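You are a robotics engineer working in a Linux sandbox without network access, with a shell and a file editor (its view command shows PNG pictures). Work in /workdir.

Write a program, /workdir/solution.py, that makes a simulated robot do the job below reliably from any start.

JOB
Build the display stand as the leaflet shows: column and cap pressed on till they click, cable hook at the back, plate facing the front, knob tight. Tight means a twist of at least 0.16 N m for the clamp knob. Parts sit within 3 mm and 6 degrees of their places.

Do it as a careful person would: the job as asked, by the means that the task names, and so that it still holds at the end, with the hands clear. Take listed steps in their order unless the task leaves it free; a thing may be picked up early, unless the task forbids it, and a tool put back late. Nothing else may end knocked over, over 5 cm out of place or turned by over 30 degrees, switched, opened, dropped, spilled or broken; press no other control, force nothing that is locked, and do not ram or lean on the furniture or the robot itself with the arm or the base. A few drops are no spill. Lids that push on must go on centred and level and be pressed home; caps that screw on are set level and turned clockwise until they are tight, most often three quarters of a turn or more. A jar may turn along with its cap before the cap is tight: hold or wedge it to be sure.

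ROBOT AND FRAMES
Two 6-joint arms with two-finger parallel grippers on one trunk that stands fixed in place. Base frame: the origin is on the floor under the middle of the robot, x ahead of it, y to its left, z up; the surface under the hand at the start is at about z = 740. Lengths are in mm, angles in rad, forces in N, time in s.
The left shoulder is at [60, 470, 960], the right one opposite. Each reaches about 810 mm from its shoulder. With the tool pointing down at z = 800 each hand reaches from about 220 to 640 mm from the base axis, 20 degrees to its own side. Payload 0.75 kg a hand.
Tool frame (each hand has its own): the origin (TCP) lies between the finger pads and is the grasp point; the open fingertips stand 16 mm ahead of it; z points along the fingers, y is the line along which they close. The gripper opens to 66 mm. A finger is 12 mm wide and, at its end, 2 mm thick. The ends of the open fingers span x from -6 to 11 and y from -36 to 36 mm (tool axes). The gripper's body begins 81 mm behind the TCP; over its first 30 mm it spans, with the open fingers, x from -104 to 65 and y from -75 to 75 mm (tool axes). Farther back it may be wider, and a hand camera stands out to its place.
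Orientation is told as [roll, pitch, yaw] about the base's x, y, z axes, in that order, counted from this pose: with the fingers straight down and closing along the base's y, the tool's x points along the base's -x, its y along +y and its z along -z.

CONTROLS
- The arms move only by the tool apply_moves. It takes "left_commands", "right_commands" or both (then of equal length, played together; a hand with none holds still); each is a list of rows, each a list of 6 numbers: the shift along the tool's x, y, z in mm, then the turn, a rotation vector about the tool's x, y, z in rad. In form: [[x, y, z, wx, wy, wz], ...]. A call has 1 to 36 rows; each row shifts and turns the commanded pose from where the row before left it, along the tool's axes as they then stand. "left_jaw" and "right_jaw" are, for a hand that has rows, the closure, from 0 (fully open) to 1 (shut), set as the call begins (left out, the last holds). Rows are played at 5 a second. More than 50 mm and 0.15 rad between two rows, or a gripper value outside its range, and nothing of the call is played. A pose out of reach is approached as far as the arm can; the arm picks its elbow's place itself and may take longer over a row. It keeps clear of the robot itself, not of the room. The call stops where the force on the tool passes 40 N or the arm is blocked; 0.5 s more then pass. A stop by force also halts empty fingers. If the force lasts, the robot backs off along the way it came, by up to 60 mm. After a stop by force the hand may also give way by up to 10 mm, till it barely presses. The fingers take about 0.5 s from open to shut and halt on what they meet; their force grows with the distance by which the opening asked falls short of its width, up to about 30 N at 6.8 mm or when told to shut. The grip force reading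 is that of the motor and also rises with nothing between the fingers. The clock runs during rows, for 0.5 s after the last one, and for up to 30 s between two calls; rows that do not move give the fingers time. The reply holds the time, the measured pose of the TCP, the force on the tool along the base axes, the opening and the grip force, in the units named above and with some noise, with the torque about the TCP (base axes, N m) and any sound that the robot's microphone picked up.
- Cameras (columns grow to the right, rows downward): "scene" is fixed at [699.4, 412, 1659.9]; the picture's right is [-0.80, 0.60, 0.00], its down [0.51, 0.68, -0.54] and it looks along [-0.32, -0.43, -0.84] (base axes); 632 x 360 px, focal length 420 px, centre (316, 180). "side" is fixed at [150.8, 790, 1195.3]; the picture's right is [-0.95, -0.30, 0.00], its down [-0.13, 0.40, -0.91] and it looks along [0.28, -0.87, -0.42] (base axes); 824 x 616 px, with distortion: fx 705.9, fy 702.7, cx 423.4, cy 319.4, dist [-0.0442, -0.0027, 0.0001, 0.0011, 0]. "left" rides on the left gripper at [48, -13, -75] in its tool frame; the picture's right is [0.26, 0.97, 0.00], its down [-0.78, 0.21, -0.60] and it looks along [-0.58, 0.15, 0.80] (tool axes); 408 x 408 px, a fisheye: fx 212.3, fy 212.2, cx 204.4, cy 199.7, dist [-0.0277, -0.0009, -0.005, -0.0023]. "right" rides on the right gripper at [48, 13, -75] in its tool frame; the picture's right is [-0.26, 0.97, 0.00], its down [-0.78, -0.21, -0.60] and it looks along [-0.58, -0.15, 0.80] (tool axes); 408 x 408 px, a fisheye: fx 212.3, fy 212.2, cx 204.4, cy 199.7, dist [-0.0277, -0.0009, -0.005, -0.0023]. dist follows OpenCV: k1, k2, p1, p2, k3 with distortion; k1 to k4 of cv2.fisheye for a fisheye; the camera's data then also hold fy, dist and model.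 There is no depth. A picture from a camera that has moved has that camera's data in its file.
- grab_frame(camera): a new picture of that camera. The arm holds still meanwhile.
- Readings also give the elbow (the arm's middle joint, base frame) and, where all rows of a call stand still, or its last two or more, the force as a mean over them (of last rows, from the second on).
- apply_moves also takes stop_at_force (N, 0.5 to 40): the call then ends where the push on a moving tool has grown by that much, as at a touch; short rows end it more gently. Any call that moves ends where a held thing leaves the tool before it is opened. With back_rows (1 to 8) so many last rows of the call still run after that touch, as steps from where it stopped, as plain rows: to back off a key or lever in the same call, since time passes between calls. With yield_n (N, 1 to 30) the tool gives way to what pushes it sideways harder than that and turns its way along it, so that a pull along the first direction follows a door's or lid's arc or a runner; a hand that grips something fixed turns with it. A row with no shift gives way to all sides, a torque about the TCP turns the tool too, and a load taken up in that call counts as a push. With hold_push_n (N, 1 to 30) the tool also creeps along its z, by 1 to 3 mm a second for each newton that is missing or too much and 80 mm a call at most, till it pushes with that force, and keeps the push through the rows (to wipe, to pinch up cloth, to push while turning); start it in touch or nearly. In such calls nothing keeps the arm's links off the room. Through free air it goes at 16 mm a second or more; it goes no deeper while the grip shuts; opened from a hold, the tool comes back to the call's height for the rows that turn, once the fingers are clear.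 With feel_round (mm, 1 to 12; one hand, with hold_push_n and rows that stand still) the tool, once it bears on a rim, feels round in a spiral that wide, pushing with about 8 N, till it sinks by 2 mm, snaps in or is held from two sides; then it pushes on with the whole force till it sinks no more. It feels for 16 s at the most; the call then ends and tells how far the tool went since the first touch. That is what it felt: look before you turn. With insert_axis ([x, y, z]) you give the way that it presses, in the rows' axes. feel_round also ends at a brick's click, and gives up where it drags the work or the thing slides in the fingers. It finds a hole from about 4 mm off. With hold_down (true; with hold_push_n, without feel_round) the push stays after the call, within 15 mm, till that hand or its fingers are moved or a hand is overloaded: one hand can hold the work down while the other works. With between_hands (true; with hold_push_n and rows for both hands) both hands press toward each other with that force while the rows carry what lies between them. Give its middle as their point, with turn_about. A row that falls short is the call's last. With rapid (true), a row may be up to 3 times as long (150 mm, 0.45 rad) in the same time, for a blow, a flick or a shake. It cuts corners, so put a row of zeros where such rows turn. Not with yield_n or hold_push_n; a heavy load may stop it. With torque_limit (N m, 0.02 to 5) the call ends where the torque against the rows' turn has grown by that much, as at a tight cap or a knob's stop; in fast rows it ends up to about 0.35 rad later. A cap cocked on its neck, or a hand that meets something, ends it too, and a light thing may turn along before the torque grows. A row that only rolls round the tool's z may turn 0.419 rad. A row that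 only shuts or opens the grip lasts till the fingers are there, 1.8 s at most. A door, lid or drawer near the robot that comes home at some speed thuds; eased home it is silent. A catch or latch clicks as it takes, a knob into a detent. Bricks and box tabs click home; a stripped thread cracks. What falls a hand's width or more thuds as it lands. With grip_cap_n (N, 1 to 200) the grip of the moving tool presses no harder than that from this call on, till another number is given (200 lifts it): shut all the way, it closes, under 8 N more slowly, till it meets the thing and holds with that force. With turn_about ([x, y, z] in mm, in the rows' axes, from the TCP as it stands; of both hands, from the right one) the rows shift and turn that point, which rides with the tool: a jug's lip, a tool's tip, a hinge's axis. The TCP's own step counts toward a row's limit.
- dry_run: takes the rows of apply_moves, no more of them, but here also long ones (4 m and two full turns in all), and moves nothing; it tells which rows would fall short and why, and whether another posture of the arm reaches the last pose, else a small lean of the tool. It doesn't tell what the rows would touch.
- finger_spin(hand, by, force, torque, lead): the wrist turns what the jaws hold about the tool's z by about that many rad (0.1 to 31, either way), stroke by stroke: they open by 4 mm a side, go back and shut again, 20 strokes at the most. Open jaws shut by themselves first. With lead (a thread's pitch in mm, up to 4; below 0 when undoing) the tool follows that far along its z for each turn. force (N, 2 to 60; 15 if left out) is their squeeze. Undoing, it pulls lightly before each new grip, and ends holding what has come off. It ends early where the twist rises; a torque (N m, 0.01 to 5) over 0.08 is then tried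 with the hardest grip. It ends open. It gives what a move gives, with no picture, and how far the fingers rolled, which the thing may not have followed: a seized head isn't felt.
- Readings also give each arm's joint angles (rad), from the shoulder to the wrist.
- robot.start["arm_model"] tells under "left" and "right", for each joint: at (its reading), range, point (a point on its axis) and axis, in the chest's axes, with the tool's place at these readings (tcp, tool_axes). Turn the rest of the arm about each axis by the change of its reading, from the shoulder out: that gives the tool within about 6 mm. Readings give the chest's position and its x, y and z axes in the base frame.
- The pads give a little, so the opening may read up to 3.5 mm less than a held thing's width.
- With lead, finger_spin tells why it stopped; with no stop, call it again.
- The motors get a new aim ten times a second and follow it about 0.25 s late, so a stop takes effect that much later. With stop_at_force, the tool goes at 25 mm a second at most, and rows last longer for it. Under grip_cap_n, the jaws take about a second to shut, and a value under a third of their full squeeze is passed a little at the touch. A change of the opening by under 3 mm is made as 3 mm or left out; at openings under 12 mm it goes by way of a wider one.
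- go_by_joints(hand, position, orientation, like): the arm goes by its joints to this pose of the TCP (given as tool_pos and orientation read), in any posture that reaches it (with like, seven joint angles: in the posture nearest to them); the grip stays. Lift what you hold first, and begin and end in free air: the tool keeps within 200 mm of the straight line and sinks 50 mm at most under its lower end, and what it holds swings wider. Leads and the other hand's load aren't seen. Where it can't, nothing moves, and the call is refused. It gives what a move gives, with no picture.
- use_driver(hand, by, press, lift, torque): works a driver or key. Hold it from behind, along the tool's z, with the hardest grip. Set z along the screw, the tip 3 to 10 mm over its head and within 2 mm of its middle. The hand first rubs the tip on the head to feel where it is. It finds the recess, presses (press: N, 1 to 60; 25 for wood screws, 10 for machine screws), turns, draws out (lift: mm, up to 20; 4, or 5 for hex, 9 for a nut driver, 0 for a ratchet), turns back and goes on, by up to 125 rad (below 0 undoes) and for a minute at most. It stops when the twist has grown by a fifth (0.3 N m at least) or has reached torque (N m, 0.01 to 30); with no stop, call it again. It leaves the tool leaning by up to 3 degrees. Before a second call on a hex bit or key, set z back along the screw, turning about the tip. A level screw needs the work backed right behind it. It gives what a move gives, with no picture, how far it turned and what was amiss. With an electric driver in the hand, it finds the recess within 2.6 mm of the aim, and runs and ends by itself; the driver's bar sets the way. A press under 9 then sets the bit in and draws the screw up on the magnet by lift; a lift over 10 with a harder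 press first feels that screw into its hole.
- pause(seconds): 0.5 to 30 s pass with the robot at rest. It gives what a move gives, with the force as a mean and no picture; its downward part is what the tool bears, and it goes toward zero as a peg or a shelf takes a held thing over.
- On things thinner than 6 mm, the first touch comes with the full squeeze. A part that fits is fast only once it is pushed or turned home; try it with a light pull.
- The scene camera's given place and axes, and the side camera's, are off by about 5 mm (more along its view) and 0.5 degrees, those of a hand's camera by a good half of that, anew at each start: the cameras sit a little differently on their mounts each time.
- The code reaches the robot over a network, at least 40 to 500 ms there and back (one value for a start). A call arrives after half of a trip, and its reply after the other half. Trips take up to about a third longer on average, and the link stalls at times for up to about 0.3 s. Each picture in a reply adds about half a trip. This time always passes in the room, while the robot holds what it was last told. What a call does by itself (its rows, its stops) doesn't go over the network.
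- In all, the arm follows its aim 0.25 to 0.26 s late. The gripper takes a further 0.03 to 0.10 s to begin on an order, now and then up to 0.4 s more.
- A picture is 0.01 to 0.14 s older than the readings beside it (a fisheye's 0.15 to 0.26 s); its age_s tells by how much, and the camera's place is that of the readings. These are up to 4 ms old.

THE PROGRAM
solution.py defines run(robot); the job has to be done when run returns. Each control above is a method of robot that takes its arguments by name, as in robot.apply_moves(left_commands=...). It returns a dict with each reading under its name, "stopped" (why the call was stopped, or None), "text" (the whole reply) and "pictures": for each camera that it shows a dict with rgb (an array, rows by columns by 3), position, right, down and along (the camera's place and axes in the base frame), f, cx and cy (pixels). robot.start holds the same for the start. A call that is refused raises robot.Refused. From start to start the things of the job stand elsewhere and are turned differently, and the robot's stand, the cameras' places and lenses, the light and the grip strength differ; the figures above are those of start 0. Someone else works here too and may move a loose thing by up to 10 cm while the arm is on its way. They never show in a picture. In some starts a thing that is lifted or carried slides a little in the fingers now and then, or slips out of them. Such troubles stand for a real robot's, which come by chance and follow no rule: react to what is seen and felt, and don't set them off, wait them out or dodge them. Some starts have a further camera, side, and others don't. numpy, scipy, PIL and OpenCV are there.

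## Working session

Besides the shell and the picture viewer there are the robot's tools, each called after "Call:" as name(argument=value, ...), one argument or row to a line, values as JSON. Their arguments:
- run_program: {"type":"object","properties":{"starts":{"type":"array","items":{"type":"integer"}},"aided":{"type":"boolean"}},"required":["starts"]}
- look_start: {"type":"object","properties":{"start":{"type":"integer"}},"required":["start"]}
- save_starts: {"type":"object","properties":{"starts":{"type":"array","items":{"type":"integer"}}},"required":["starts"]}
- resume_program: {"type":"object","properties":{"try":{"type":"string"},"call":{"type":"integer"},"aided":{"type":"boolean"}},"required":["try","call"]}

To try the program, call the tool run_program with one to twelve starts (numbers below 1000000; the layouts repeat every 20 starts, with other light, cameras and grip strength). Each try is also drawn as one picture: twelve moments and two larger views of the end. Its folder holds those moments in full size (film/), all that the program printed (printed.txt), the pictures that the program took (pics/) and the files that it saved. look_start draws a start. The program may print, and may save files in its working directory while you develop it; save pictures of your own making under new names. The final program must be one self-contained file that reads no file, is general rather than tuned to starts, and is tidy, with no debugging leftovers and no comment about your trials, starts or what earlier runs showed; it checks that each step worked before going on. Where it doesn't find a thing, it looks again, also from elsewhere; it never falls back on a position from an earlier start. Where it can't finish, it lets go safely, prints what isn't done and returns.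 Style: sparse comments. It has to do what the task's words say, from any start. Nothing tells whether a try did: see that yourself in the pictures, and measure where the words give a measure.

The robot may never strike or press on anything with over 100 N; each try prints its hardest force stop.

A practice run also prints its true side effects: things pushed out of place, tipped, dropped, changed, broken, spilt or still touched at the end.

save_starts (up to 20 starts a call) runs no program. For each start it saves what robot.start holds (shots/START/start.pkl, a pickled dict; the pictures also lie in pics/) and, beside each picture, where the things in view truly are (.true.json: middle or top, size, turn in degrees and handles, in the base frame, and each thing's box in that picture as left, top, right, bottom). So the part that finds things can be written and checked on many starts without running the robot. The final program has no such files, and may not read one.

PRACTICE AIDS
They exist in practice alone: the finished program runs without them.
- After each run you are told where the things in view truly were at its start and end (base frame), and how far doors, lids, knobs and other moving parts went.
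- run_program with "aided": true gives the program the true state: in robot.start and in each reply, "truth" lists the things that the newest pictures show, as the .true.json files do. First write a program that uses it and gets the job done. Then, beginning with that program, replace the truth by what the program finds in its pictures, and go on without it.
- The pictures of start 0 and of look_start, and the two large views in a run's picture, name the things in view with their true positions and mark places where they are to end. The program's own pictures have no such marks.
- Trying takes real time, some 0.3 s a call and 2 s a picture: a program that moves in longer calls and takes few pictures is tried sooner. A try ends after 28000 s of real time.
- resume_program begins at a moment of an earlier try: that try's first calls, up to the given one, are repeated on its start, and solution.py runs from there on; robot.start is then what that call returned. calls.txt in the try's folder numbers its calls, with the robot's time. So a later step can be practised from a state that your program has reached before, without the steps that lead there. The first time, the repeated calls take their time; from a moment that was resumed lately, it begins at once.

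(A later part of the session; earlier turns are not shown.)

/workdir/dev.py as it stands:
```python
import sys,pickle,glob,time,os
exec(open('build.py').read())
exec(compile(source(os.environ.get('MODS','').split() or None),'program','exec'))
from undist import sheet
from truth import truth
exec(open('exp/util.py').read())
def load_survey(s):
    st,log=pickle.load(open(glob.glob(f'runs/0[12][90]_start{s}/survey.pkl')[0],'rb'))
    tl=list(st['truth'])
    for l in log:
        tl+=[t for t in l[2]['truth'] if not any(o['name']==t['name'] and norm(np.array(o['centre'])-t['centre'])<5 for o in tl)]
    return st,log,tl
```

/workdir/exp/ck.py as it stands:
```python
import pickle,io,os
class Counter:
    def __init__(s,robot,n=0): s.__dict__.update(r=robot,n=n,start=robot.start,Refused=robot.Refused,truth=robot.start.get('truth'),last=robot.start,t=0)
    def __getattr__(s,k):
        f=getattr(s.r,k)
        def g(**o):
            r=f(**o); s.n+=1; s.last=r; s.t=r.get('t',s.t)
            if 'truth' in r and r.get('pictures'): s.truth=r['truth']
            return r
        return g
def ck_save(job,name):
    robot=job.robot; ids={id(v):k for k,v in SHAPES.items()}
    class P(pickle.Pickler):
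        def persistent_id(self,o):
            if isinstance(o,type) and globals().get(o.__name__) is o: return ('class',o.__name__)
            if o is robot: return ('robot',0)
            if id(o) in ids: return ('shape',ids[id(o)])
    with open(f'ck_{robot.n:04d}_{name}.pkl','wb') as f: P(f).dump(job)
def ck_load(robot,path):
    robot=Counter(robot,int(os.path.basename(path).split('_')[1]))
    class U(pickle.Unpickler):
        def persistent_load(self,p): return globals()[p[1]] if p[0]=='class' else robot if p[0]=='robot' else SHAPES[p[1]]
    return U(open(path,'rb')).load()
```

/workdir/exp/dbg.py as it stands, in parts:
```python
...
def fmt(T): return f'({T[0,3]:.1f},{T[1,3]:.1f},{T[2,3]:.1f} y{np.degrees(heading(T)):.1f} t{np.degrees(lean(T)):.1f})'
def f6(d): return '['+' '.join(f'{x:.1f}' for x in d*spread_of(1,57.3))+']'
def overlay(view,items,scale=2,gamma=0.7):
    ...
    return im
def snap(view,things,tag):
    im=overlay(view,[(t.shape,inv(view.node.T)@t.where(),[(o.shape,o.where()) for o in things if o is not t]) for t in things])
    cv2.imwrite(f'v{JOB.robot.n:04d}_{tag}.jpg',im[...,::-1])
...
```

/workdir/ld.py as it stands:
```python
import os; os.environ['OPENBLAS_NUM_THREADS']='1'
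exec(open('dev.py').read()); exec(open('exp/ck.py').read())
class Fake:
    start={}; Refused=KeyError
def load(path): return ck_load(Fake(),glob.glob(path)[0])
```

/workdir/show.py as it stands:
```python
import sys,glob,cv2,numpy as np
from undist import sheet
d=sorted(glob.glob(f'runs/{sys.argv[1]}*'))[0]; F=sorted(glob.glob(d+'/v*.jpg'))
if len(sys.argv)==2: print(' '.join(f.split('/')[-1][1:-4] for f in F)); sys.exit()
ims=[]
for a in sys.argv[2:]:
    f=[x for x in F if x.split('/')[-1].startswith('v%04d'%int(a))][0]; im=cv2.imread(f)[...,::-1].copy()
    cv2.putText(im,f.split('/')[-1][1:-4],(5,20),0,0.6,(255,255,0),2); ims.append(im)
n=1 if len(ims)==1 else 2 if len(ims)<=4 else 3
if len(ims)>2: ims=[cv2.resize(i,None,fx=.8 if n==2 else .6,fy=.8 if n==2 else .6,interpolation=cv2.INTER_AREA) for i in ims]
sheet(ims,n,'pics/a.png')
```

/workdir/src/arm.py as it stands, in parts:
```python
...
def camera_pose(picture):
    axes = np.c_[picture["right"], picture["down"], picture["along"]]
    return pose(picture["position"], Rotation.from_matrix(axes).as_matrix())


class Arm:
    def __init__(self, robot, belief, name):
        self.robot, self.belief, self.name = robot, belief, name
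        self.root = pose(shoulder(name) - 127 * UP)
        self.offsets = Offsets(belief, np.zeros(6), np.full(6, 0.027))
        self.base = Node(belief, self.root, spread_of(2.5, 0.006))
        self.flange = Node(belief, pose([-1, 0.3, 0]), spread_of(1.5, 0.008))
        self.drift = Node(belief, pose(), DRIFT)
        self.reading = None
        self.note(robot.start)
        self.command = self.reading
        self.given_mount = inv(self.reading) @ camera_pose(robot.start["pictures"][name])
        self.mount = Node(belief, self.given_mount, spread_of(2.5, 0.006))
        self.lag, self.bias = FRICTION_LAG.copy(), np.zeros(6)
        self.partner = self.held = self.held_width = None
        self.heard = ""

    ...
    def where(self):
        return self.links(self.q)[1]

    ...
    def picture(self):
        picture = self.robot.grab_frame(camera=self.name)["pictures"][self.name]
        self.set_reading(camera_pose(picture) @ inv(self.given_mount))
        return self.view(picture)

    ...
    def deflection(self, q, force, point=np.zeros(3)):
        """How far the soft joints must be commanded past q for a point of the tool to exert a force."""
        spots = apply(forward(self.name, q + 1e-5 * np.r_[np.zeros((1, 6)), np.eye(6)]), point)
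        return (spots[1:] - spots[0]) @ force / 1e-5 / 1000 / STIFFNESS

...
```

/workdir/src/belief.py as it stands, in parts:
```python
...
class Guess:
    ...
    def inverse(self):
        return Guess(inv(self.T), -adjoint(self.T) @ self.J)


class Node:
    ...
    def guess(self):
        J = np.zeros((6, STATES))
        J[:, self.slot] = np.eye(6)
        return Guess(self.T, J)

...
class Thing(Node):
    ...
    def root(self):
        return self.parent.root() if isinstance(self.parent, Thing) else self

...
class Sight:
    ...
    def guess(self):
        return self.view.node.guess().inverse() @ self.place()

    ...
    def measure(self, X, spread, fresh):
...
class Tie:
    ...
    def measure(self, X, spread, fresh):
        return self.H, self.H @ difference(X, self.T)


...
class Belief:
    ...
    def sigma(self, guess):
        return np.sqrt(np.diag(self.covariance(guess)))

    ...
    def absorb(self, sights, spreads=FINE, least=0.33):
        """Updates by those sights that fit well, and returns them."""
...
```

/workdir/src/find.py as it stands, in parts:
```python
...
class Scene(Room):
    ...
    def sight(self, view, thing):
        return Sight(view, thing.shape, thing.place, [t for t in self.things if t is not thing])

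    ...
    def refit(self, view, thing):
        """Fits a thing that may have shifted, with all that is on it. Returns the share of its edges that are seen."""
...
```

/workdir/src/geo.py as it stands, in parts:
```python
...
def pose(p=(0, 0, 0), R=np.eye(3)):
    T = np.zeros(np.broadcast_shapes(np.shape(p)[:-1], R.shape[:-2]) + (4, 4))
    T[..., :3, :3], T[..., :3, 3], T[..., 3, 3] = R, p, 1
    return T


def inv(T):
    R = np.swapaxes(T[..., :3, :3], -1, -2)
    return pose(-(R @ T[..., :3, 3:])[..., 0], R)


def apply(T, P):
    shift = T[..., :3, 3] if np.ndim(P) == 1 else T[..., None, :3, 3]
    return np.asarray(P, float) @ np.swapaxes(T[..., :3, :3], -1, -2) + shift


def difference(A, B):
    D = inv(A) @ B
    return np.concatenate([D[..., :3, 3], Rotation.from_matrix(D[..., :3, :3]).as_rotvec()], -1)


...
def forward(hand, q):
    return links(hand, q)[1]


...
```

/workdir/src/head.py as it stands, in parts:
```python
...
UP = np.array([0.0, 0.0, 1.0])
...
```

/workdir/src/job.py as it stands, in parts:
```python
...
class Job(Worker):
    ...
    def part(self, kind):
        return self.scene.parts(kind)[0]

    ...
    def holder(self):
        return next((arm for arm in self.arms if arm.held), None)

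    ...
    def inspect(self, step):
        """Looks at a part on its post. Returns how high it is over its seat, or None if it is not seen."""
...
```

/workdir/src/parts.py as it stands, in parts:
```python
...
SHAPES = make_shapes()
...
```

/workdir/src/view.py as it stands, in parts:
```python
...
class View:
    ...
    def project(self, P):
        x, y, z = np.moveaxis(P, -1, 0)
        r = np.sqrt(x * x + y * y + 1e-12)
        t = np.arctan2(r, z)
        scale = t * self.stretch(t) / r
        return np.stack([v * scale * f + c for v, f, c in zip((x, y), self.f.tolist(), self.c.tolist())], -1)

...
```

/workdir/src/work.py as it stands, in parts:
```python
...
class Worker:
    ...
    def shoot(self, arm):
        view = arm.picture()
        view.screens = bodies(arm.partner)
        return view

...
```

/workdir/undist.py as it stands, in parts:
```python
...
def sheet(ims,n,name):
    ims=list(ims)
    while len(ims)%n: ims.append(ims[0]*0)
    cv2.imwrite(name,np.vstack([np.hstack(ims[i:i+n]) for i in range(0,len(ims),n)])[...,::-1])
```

```bash
cd /workdir && cat > rp.py <<'EOF'
exec(open('ld.py').read())
import undist
def picture(run,n):
    d=glob.glob(f'runs/{run}*')[0]
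    grabs=[int(l.split()[0]) for l in open(d+'/calls.txt') if 'grab_frame' in l]
    F=[f for f in sorted(glob.glob(d+'/pics/*.png'),key=lambda f:int(f.split('/')[-1].split('_')[0])) if not f.split('/')[-1].startswith('000_')]
    f=F[grabs.index(n)]; return f.split('_')[-1][:-4],undist.load(f)
def at(job,run,n):
    name,pic=picture(run,n); arm=[a for a in job.arms if a.name==name][0]
    arm.angles=inverse(name,camera_pose(pic)@inv(arm.given_mount))
    job.robot.__dict__['grab_frame']=lambda camera:{'pictures':{name:pic}}
    return arm
src=open('exp/dbg.py').read()
exec(src[src.index('def fmt'):src.index('def snap')])
def draw(view,things,scale=2): return overlay(view,[(t.shape,inv(view.node.T)@t.where(),[(o.shape,o.where()) for o in things if o is not t]) for t in things],scale)
EOF
cat > t16.py <<'EOF'
exec(open('rp.py').read())
job=load('runs/024_start2/ck_0107*'); arm=at(job,'024_start2',109); sc=job.scene
view=job.shoot(arm); ims=[draw(view,sc.things)]
col=job.part('column'); foot=job.part('foot'); part=arm.held
def rep(tag):
    s=sc.sight(view,col); s.measure(s.guess().T,1,True); print(tag,'col score',round(s.score,2),s.count,'sigma',f6(job.belief.sigma(s.guess()@pose(200*UP))),'seat',f6(difference(col.where(),part.where())))
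rep('prior')
g=job.belief.absorb([sc.sight(view,t) for t in sc.things if t.root() not in (part,foot)]); print([(s.shape is SHAPES['board'],round(s.score,2)) for s in g]); rep('others')
sc.refit(view,part); rep('part'); sc.refit(view,foot); rep('foot'); ims.append(draw(view,sc.things))
sheet(ims,2,'pics/a.png')
EOF
python3 t16.py
```

```text
prior col score 0.47 205.0 sigma [0.8 0.9 0.7 0.2 0.2 0.3] seat [-1.9 -1.8 211.8 -0.3 -0.1 -0.1]
[(True, np.float64(0.9)), (False, np.float64(0.72)), (False, np.float64(0.74)), (False, np.float64(0.6))]
others col score 0.45 206.0 sigma [0.7 0.8 0.6 0.2 0.2 0.3] seat [-1.9 -1.7 212.1 -0.2 -0.1 -0.1]
part col score 0.46 208.0 sigma [0.7 0.8 0.6 0.2 0.2 0.3] seat [-2.1 -2.0 212.2 -0.6 -0.1 -0.0]
foot col score 0.68 211.0 sigma [0.6 0.8 0.5 0.2 0.2 0.5] seat [-1.8 -1.4 212.5 -0.7 -0.1 0.1]
```

View /workdir/pics/a.png

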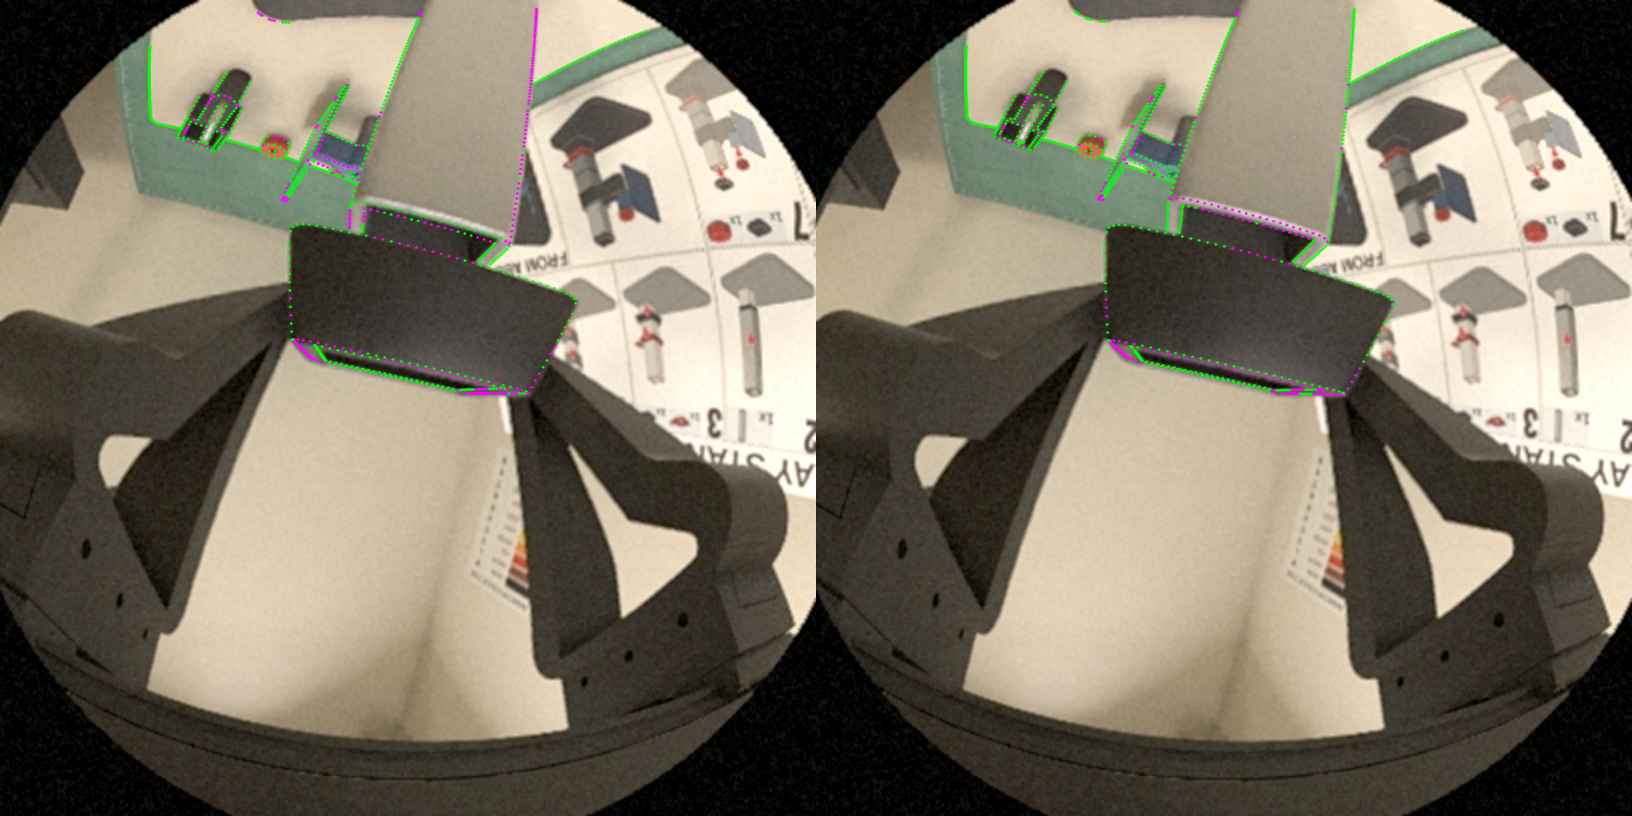

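```bash
cd /workdir && cat > t16.py <<'EOF'
exec(open('rp.py').read())
for run in ('024_start16','024_start0','024_start2','024_start9'):
    for f in sorted(glob.glob(f'runs/{run}/ck_*'))[1:14]:
        job=load(f); print(run,f.split('/')[-1],*[f'{a.name} b{(a.bias*1e3).round()} l{(a.lag*1e3).round()}' for a in job.arms])
EOF
python3 t16.py | cut -c1-200; ls runs/024_start2/film; python3 show.py 024_start2 152 154
```

```text
024_start16 ck_0046_column.pkl left b[0. 0. 0. 0. 0. 0.] l[ 4. 11.  6.  2.  2.  3.] right b[ 0. -4.  4. -0. -1. -0.] l[4. 9. 8. 2. 2. 3.]
024_start16 ck_0046_near.pkl left b[0. 0. 0. 0. 0. 0.] l[ 4. 11.  6.  2.  2.  3.] right b[ 0. -4.  4. -0. -1. -0.] l[4. 9. 8. 2. 2. 3.]
024_start16 ck_0057_column.pkl left b[-1. -9.  1. -3. -1.  2.] l[ 5. 12.  7.  3.  2.  4.] right b[ 0. -4.  4. -0. -1. -0.] l[4. 9. 8. 2. 2. 3.]
024_start16 ck_0072_column.pkl left b[ -0. -15.  10.  -0.  -6.   2.] l[ 5. 18. 10.  3.  3.  4.] right b[ 0. -4.  4. -0. -1. -0.] l[4. 9. 8. 2. 2. 3.]
024_start16 ck_0087_column.pkl left b[ -1. -15.  14.   1.  -9.   2.] l[ 4. 21. 10.  3.  3.  3.] right b[ 0. -4.  4. -0. -1. -0.] l[4. 9. 8. 2. 2. 3.]
024_start16 ck_0102_column.pkl left b[ -1. -15.  15.   2. -12.   3.] l[ 5. 21.  6.  3.  2.  4.] right b[ 0. -4.  4. -0. -1. -0.] l[4. 9. 8. 2. 2. 3.]
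024_start16 ck_0118_column.pkl left b[ -1. -15.  15.   3. -13.   3.] l[ 5. 22.  7.  3.  3.  4.] right b[ 0. -4.  4. -0. -1. -0.] l[4. 9. 8. 2. 2. 3.]
024_start16 ck_0120_boot.pkl left b[ -1. -15.  15.   3. -13.   3.] l[ 5. 22.  7.  3.  3.  4.] right b[ 0. -4.  4. -0. -1. -0.] l[4. 9. 8. 2. 2. 3.]
024_start16 ck_0134_boot.pkl left b[ -1. -11.  12.  -3. -10.   7.] l[ 6. 19.  9.  4.  4.  4.] right b[ 0. -4.  4. -0. -1. -0.] l[4. 9. 8. 2. 2. 3.]
024_start16 ck_0145_boot.pkl left b[ -2. -14.  11.  -3. -10.   6.] l[ 6. 19.  7.  4.  3.  4.] right b[ 0. -4.  4. -0. -1. -0.] l[4. 9. 8. 2. 2. 3.]
024_start16 ck_0148_clip.pkl left b[ -2. -14.  11.  -3. -10.   6.] l[ 6. 19.  7.  4.  3.  4.] right b[ 0. -4.  4. -0. -1. -0.] l[4. 9. 8. 2. 2. 3.]
024_start16 ck_0157_clip.pkl left b[ -2. -11.  10.  -3.  -9.   5.] l[ 6. 18.  7.  4.  3.  5.] right b[ 0. -4.  4. -0. -1. -0.] l[4. 9. 8. 2. 2. 3.]
024_start16 ck_0164_clip.pkl left b[ -2. -14.  12.  -2.  -9.   5.] l[ 6. 17.  8.  3.  3.  5.] right b[ 0. -4.  4. -0. -1. -0.] l[4. 9. 8. 2. 2. 3.]
024_start0 ck_0026_near.pkl left b[0. 0. 0. 0. 0. 0.] l[ 4. 11.  6.  2.  2.  3.] right b[0. 0. 0. 0. 0. 0.] l[ 4. 11.  6.  2.  2.  3.]
024_start0 ck_0036_column.pkl left b[ 0. -5. -3. -3. -0.  2.] l[ 5. 11.  8.  3.  2.  4.] right b[0. 0. 0. 0. 0. 0.] l[ 4. 11.  6.  2.  2.  3.]
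024_start0 ck_0051_column.pkl left b[ -2. -10.   3.  -1.  -2.  -0.] l[ 5. 13.  9.  3.  2.  4.] right b[0. 0. 0. 0. 0. 0.] l[ 4. 11.  6.  2.  2.  3.]
024_start0 ck_0053_boot.pkl left b[ -2. -10.   3.  -1.  -2.  -0.] l[ 5. 13.  9.  3.  2.  4.] right b[0. 0. 0. 0. 0. 0.] l[ 4. 11.  6.  2.  2.  3.]
024_start0 ck_0062_boot.pkl left b[ -2. -10.   3.  -3.  -2.   1.] l[ 6. 13.  7.  4.  2.  4.] right b[0. 0. 0. 0. 0. 0.] l[ 4. 11.  6.  2.  2.  3.]
024_start0 ck_0073_boot.pkl left b[ -2. -11.   3.  -1.  -2.   0.] l[ 6. 14.  7.  4.  2.  4.] right b[0. 0. 0. 0. 0. 0.] l[ 4. 11.  6.  2.  2.  3.]
024_start0 ck_0075_clip.pkl left b[ -2. -11.   3.  -1.  -2.   0.] l[ 6. 14.  7.  4.  2.  4.] right b[0. 0. 0. 0. 0. 0.] l[ 4. 11.  6.  2.  2.  3.]
024_start0 ck_0087_clip.pkl left b[ -2. -11.   3.  -1.  -2.   0.] l[ 6. 14.  7.  4.  2.  4.] right b[ -0. -12.  11.  -2.  -3.   4.] l[ 6. 13.  7.  2.  3.  3.]
024_start0 ck_0089_clip.pkl left b[ -2. -11.   3.  -1.  -2.   0.] l[ 6. 14.  7.  4.  2.  4.] right b[ -0. -12.  11.  -2.  -3.   4.] l[ 6. 13.  7.  2.  3.  3.]
024_start0 ck_0104_clip.pkl left b[ -2. -11.   3.  -1.  -2.   0.] l[ 6. 14.  7.  4.  2.  4.] right b[-2. -5.  1. -1. -2.  1.] l[ 7. 15. 10.  2.  3.  3.]
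024_start0 ck_0107_spacer.pkl left b[ -2. -11.   3.  -1.  -2.   0.] l[ 6. 14.  7.  4.  2.  4.] right b[-2. -5.  1. -1. -2.  1.] l[ 7. 15. 10.  2.  3.  3.]
024_start0 ck_0115_spacer.pkl left b[-1. -6.  2. -1. -1. -1.] l[ 5. 15.  7.  4.  2.  4.] right b[-2. -5.  1. -1. -2.  1.] l[ 7. 15. 10.  2.  3.  3.]
024_start0 ck_0129_spacer.pkl left b[  0. -12.   2.  -0.  -2.  -1.] l[ 5. 18.  8.  4.  2.  4.] right b[-2. -5.  1. -1. -2.  1.] l[ 7. 15. 10.  2.  3.  3.]
024_start2 ck_0049_column.pkl left b[0. 0. 0. 0. 0. 0.] l[ 4. 11.  6.  2.  2.  3.] right b[-1. -6.  6.  2. -2. -1.] l[ 5. 10.  9.  3.  3.  3.]
024_start2 ck_0049_near.pkl left b[0. 0. 0. 0. 0. 0.] l[ 4. 11.  6.  2.  2.  3.] right b[-1. -6.  6.  2. -2. -1.] l[ 5. 10.  9.  3.  3.  3.]
024_start2 ck_0059_column.pkl left b[-1. -4.  1. -2. -2.  2.] l[ 5. 11.  5.  2.  2.  2.] right b[-1. -6.  6.  2. -2. -1.] l[ 5. 10.  9.  3.  3.  3.]
024_start2 ck_0074_column.pkl left b[ -0. -15.   3.   0.  -6.  -1.] l[ 5. 16.  6.  2.  3.  2.] right b[-1. -6.  6.  2. -2. -1.] l[ 5. 10.  9.  3.  3.  3.]
024_start2 ck_0093_column.pkl left b[ -2. -15.  -4.   0.  -6.  -0.] l[ 5. 18.  7.  1.  3.  2.] right b[-1. -6.  6.  2. -2. -1.] l[ 5. 10.  9.  3.  3.  3.]
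024_start2 ck_0096_boot.pkl left b[ -2. -15.  -4.   0.  -6.  -0.] l[ 5. 18.  7.  1.  3.  2.] right b[-1. -6.  6.  2. -2. -1.] l[ 5. 10.  9.  3.  3.  3.]
024_start2 ck_0107_boot.pkl left b[ -4. -12.   4.   0.  -5.  -2.] l[ 5. 18.  6.  1.  2.  2.] right b[-1. -6.  6.  2. -2. -1.] l[ 5. 10.  9.  3.  3.  3.]
024_start2 ck_0118_boot.pkl left b[ -2. -13.   4.   1.  -5.  -2.] l[ 6. 17.  7.  1.  2.  2.] right b[-1. -6.  6.  2. -2. -1.] l[ 5. 10.  9.  3.  3.  3.]
024_start2 ck_0132_boot.pkl left b[ -2. -13.   4.   1.  -5.  -2.] l[ 6. 17.  7.  1.  2.  2.] right b[-3. -4.  3.  3. -2. -1.] l[ 6. 12.  9.  3.  3.  4.]
024_start2 ck_0134_clip.pkl left b[ -2. -13.   4.   1.  -5.  -2.] l[ 6. 17.  7.  1.  2.  2.] right b[-3. -4.  3.  3. -2. -1.] l[ 6. 12.  9.  3.  3.  4.]
024_start2 ck_0150_clip.pkl left b[ -2. -13.   4.   1.  -5.  -2.] l[ 6. 17.  7.  1.  2.  2.] right b[-4. -4.  5.  7. -5. -5.] l[ 6. 13.  9.  4.  4.  5.]
024_start2 ck_0179_clip.pkl left b[ -2. -13.   4.   1.  -5.  -2.] l[ 6. 17.  7.  1.  2.  2.] right b[-4. -4.  5.  7. -5. -5.] l[ 6. 13.  9.  4.  4.  5.]
024_start9 ck_0026_near.pkl left b[0. 0. 0. 0. 0. 0.] l[ 4. 11.  6.  2.  2.  3.] right b[0. 0. 0. 0. 0. 0.] l[ 4. 11.  6.  2.  2.  3.]
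024_start9 ck_0035_column.pkl left b[-1. -5. -2. -2. -1.  0.] l[ 5. 12.  7.  3.  2.  4.] right b[0. 0. 0. 0. 0. 0.] l[ 4. 11.  6.  2.  2.  3.]
024_start9 ck_0050_column.pkl left b[ -3. -14.  -1.   4.  -4.  -3.] l[ 4. 17.  7.  4.  3.  5.] right b[0. 0. 0. 0. 0. 0.] l[ 4. 11.  6.  2.  2.  3.]
024_start9 ck_0070_column.pkl left b[ -5. -15.  -1.   7.  -6.  -3.] l[ 5. 18.  6.  4.  3.  5.] right b[0. 0. 0. 0. 0. 0.] l[ 4. 11.  6.  2.  2.  3.]
024_start9 ck_0072_boot.pkl left b[ -5. -15.  -1.   7.  -6.  -3.] l[ 5. 18.  6.  4.  3.  5.] right b[0. 0. 0. 0. 0. 0.] l[ 4. 11.  6.  2.  2.  3.]
024_start9 ck_0080_boot.pkl left b[ -3. -10.  -0.   5.  -5.  -3.] l[ 4. 18.  6.  4.  3.  5.] right b[0. 0. 0. 0. 0. 0.] l[ 4. 11.  6.  2.  2.  3.]
024_start9 ck_0091_boot.pkl left b[-3. -8. -3.  6. -5. -2.] l[ 5. 17.  7.  4.  3.  5.] right b[0. 0. 0. 0. 0. 0.] l[ 4. 11.  6.  2.  2.  3.]
024_start9 ck_0093_clip.pkl left b[-3. -8. -3.  6. -5. -2.] l[ 5. 17.  7.  4.  3.  5.] right b[0. 0. 0. 0. 0. 0.] l[ 4. 11.  6.  2.  2.  3.]
024_start9 ck_0105_clip.pkl left b[-3. -8. -3.  6. -5. -2.] l[ 5. 17.  7.  4.  3.  5.] right b[ 6. -6.  9. -1. -3. -2.] l[ 8. 11.  8.  2.  3.  4.]
024_start9 ck_0118_clip.pkl left b[-3. -8. -3.  6. -5. -2.] l[ 5. 17.  7.  4.  3.  5.] right b[ 2. -5.  5. -0. -4. -3.] l[ 9. 11.  9.  3.  3.  4.]
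024_start9 ck_0120_spacer.pkl left b[-3. -8. -3.  6. -5. -2.] l[ 5. 17.  7.  4.  3.  5.] right b[ 2. -5.  5. -0. -4. -3.] l[ 9. 11.  9.  3.  3.  4.]
024_start9 ck_0131_spacer.pkl left b[-2. -1. -5.  3. -3. -2.] l[ 4. 19.  7.  4.  3.  6.] right b[ 2. -5.  5. -0. -4. -3.] l[ 9. 11.  9.  3.  3.  4.]
024_start9 ck_0142_spacer.pkl left b[-3. -7. -2.  3. -3. -3.] l[ 4. 21.  8.  4.  3.  5.] right b[ 2. -5.  5. -0. -4. -3.] l[ 9. 11.  9.  3.  3.  4.]
00_0s.png
01_21s.png
02_42s.png
03_91s.png
04_109s.png
05_133s.png
06_163s.png
07_195s.png
08_234s.png
09_278s.png
10_333s.png
11_377s.png
```

View /workdir/pics/a.png

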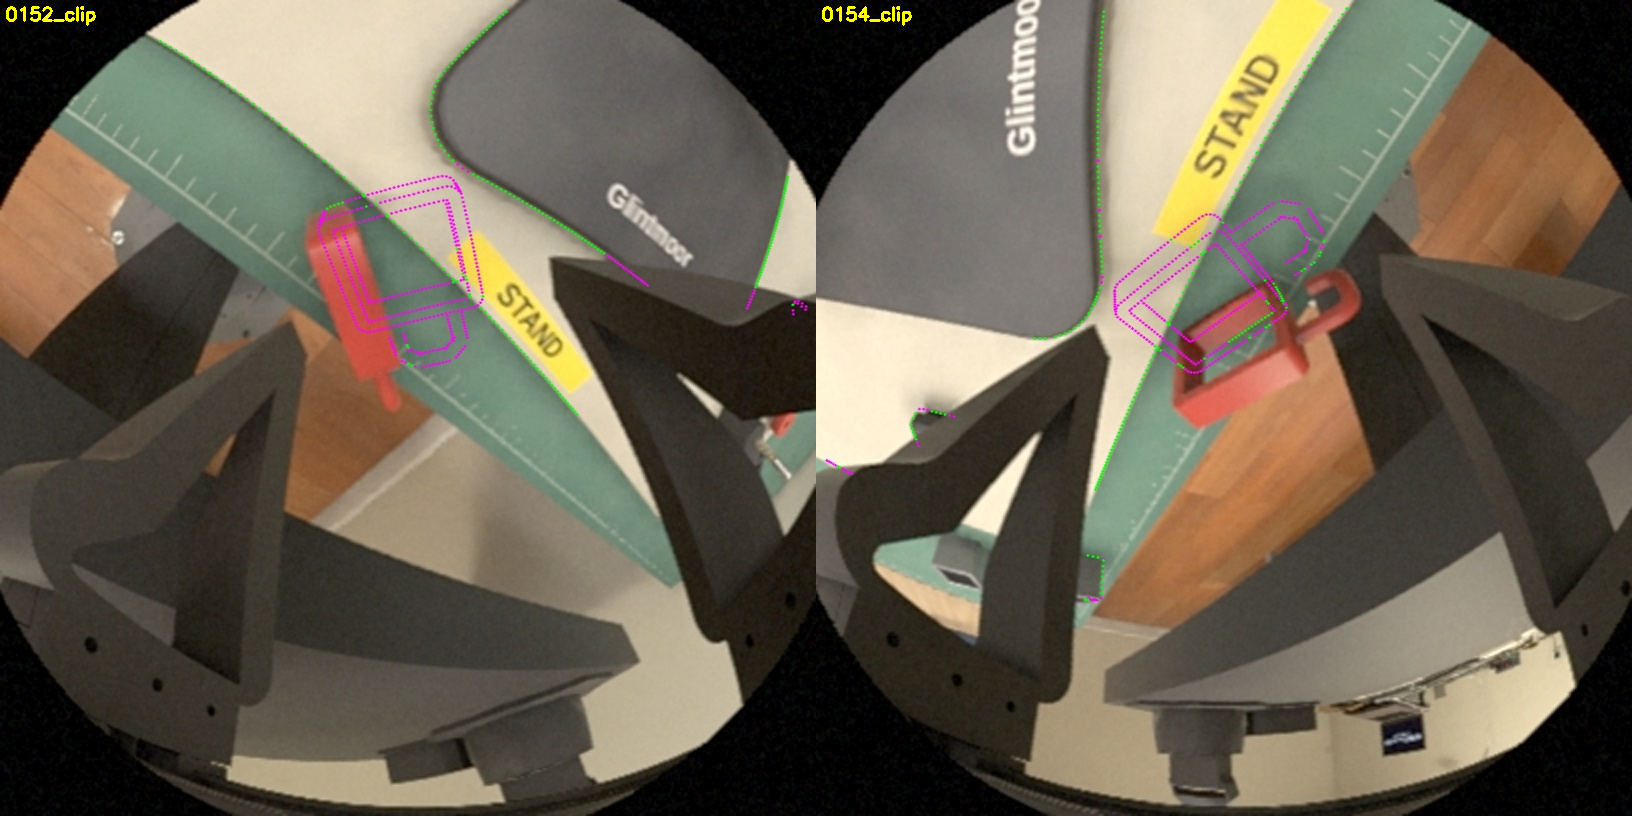

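```bash
cd /workdir && cat > t16.py <<'EOF'
exec(open('rp.py').read())
for run in ('024_start16','024_start0','024_start2','024_start9'):
    for f in sorted(glob.glob(f'runs/{run}/ck_*'))[1:]:
        job=load(f); a=job.holder()
        if a:
            qc=inverse(a.name,a.command,a.angles); e=(a.q-qc+a.bias)
            print(run[4:],f.split('/')[-1][3:-4].ljust(12),a.name[0],'q-qc',((a.q-qc)*1e3).round(),'q-goal',(e*1e3).round(),'dz',round((forward(a.name,a.q)-forward(a.name,qc-a.bias))[2,3],1),'1N',(a.deflection(a.q,-UP)*1e3).round(1)[[1,2,4]])
EOF
python3 t16.py | cut -c1-200; grep -h "joints allow" runs/0*/printed.txt | sort | uniq -c | sort -rn | head -3
```

```text
start16 0057_column  l q-qc [ 0. 17.  4. 15.  0. -8.] q-goal [-0.  8.  5. 12. -1. -6.] dz -6.5 1N [3.3 1.8 1. ]
start16 0072_column  l q-qc [ 4. 18.  3. -7.  7.  2.] q-goal [ 4.  3. 13. -7.  1.  4.] dz -6.9 1N [3.9 1.9 1. ]
start16 0087_column  l q-qc [ 3. 18.  1. -9.  8.  2.] q-goal [ 2.  3. 15. -8. -1.  4.] dz -6.9 1N [3.9 1.9 1. ]
start16 0102_column  l q-qc [ 3. 12.  1. -2.  5. -1.] q-goal [ 2. -3. 16. -0. -7.  2.] dz -3.5 1N [3.7 1.9 0.9]
start16 0134_boot    l q-qc [  1.   8.  -8.  14.  -1. -13.] q-goal [ -1.  -2.   4.  11. -11.  -6.] dz -0.2 1N [3.6 1.7 0.5]
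start16 0157_clip    l q-qc [ 0.  5. -9.  1.  6. -2.] q-goal [-1. -7.  1. -2. -3.  3.] dz 3.2 1N [3.1 1.4 0.1]
start16 0176_clip    r q-qc [  2.  37. -25.   0.  13.   0.] q-goal [  1.  22. -10.  -0.   8.   1.] dz -12.0 1N [4.3 2.  1.3]
start16 0205_spacer  l q-qc [ 5. -8. -6.  1.  4.  2.] q-goal [  1. -16.   2.  -2.  -5.   6.] dz 3.9 1N [ 1.8  0.9 -0.8]
start16 0231_spacer  l q-qc [  3.   5.   0. -11. -12.  19.] q-goal [ -0.  -3.   2.  -9. -16.  18.] dz 0.6 1N [ 2.5  1.2 -0.6]
start16 0254_arm     r q-qc [  3.  -4.   5.  13.  -2. -10.] q-goal [  1.  -6.   4.  12.  -4. -10.] dz 1.4 1N [2.4 1.2 0.3]
start16 0278_washer  r q-qc [  1.   3.   2.  19.   6. -10.] q-goal [-0.  0. -1. 15.  4. -7.] dz 0.1 1N [3.1 1.4 0.4]
start0 0036_column  l q-qc [ 0. 13. 10. 10.  5. -1.] q-goal [1. 8. 7. 7. 4. 0.] dz -7.7 1N [3.3 1.8 0.9]
start0 0062_boot    l q-qc [ 2.  9.  0. 13.  3. -6.] q-goal [ 0. -1.  4. 10.  1. -4.] dz -1.6 1N [3.6 1.7 0.3]
start0 0087_clip    r q-qc [ -0.  21. -16.  12.  11. -18.] q-goal [ -0.   9.  -5.  10.   8. -14.] dz -5.8 1N [4.2 1.9 0.6]
start0 0089_clip    r q-qc [  1.  18. -10.  -3.   4.  -3.] q-goal [ 1.  6.  1. -5.  1.  1.] dz -4.2 1N [4.  1.9 0.4]
start0 0115_spacer  l q-qc [ 1. -4. -1.  8. -2.  5.] q-goal [  0. -10.   0.   7.  -3.   4.] dz 2.0 1N [ 1.7  0.8 -0.9]
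start0 0149_spacer  l q-qc [ -0.  11.  -3.  15.   3. -12.] q-goal [-1. -2.  1.  8.  0. -7.] dz 1.3 1N [ 2.7  1.1 -0.7]
start0 0181_arm     r q-qc [  5.   1.   6.  25.  -7. -12.] q-goal [ 0. -1.  4. 18. -6. -6.] dz -0.5 1N [2.1 1.1 0.2]
start0 0207_washer  r q-qc [ 2.  5.  3. 10. -1. -5.] q-goal [ 0.  0. -2.  3. -1. -0.] dz 0.4 1N [3.1 1.4 0.2]
start0 0228_plate   r q-qc [-1. 14. -2. 11. -2. -5.] q-goal [-1.  8. -6.  5. -2. -2.] dz -2.3 1N [3.3 1.5 0.2]
start0 0265_cap     l q-qc [ -2.  -3.   1.  16.  -0. -17.] q-goal [  1.  -9.   0.  11.  -3. -12.] dz 4.3 1N [2.7 1.3 0.4]
start0 0298_knob    r q-qc [  0.   0.   1.  19. -12. -13.] q-goal [-0. -3. -1. 11. -5. -7.] dz 1.7 1N [2.6 1.2 0.1]
start2 0059_column  l q-qc [  1.  30. -14.  13.  15.  -9.] q-goal [  1.  27. -12.  11.  13.  -7.] dz -12.9 1N [ 3.7  1.5 -0.1]
start2 0074_column  l q-qc [-1. 23. -0. -4.  7.  0.] q-goal [-1.  8.  3. -3.  1. -1.] dz -7.0 1N [4.4 2.2 1.8]
start2 0107_boot    l q-qc [  3.  11. -10.  -1.   1.   5.] q-goal [-1. -1. -7. -1. -4.  3.] dz 2.7 1N [ 4.   1.7 -0.2]
start9 0035_column  l q-qc [ 1. 13.  8.  3.  2.  9.] q-goal [1. 9. 5. 1. 1. 9.] dz -6.6 1N [3.2 1.8 0.8]
start9 0050_column  l q-qc [ 5. 10.  4. -9.  2.  4.] q-goal [ 2. -4.  4. -5. -3.  1.] dz 1.0 1N [3.5 1.9 1. ]
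start9 0080_boot    l q-qc [ 4. -3. -1. -7. -2.  9.] q-goal [  1. -13.  -1.  -2.  -6.   6.] dz 5.9 1N [ 2.8  1.3 -0.4]
start9 0105_clip    r q-qc [-2. 20. -6.  0.  8.  4.] q-goal [ 4. 13.  3. -1.  5.  2.] dz -9.0 1N [ 3.7  1.5 -0. ]
start9 0131_spacer  l q-qc [  5. -11.   6.   3.  -4.  10.] q-goal [  2. -12.   2.   5.  -7.   8.] dz 3.5 1N [ 2.1  1.  -0.3]
start9 0154_spacer  l q-qc [ 3. -4.  5. 18. -3. -8.] q-goal [ -2. -10.   2.  17.  -6.  -8.] dz 4.4 1N [2.6 1.3 0.3]
start9 0180_arm     r q-qc [ 2. -1.  4. 16. -0. -9.] q-goal [-1. -1.  3. 12. -4. -9.] dz -0.2 1N [1.9 1.  0.1]
start9 0212_washer  r q-qc [ 1.  8. -2. 19.  1. -9.] q-goal [-0.  3.  0. 11. -3. -5.] dz -1.3 1N [2.8 1.2 0. ]
start9 0233_plate   r q-qc [-2. 13. -4. 15. -1. -8.] q-goal [-0.  3. -1.  6. -5. -4.] dz -1.2 1N [2.9 1.4 0.2]
start9 0256_cap     r q-qc [-3. 13. -9. -0. 13. -5.] q-goal [-0.  1. -3. -5.  8.  0.] dz 0.4 1N [3.8 1.6 0.2]
start9 0284_knob    r q-qc [-3. 18. -2.  1.  3. -6.] q-goal [-0.  3.  2. -1. -3. -1.] dz -1.6 1N [2.2 1.  0.1]
     97    >> apply_moves left joints allow a turn about the tool's z of: [2.094, -3.84]
     53    >> apply_moves right joints allow a turn about the tool's z of: [2.967, -2.967]
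     37    >> apply_moves right joints allow a turn about the tool's z of: [3.665, -2.443]
```

```bash
cd /workdir && cat > t16.py <<'EOF'
exec(open('rp.py').read())
ims=[]
for run,ck,n in (('024_start16','0290',292),('024_start16','0314',316),('024_start0','0218',220),('024_start0','0382',386)):
    job=load(f'runs/{run}/ck_{ck}*'); arm=at(job,run,n); sc=job.scene
    step=job.steps[6 if n!=386 else 7]
    job.go=lambda *a:None; job.planner.choose_view=lambda p:(arm,None)
    keep=[]; sh=job.shoot
    def shoot(a): v=sh(a); keep.append(v); return v
    job.shoot=shoot
    print(job.inspect(step),fmt(job.part('arm').T),fmt(step.part.T))
    v=keep[0]; uv=v.project(apply(inv(v.node.T),step.part.where()[:3,3])); x,y=(uv*5).astype(int)
    raw=cv2.resize((255*(v.rgb/255.)**0.7).astype(np.uint8),None,fx=5,fy=5,interpolation=cv2.INTER_CUBIC)
    for im in (raw,draw(v,sc.things,5)): ims.append(np.pad(im,((200,200),(200,200),(0,0)))[y:y+400,x:x+400])
sheet(ims,4,'pics/a.png')
EOF
python3 t16.py
```

```text
3.065225365480309 (0.2,0.3,103.2 y0.7 t0.9) (70.1,-0.1,37.3 y0.0 t0.0)
3.205158225289942 (0.0,0.1,103.4 y0.7 t1.2) (70.1,0.1,37.4 y-0.0 t0.1)
0.12685192678923585 (-0.6,0.3,104.9 y0.3 t2.3) (70.2,0.0,34.3 y0.0 t0.2)
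4.121453135598095 (-0.3,0.3,105.3 y-0.1 t2.3) (70.3,0.1,43.3 y-2.4 t1.7)
```

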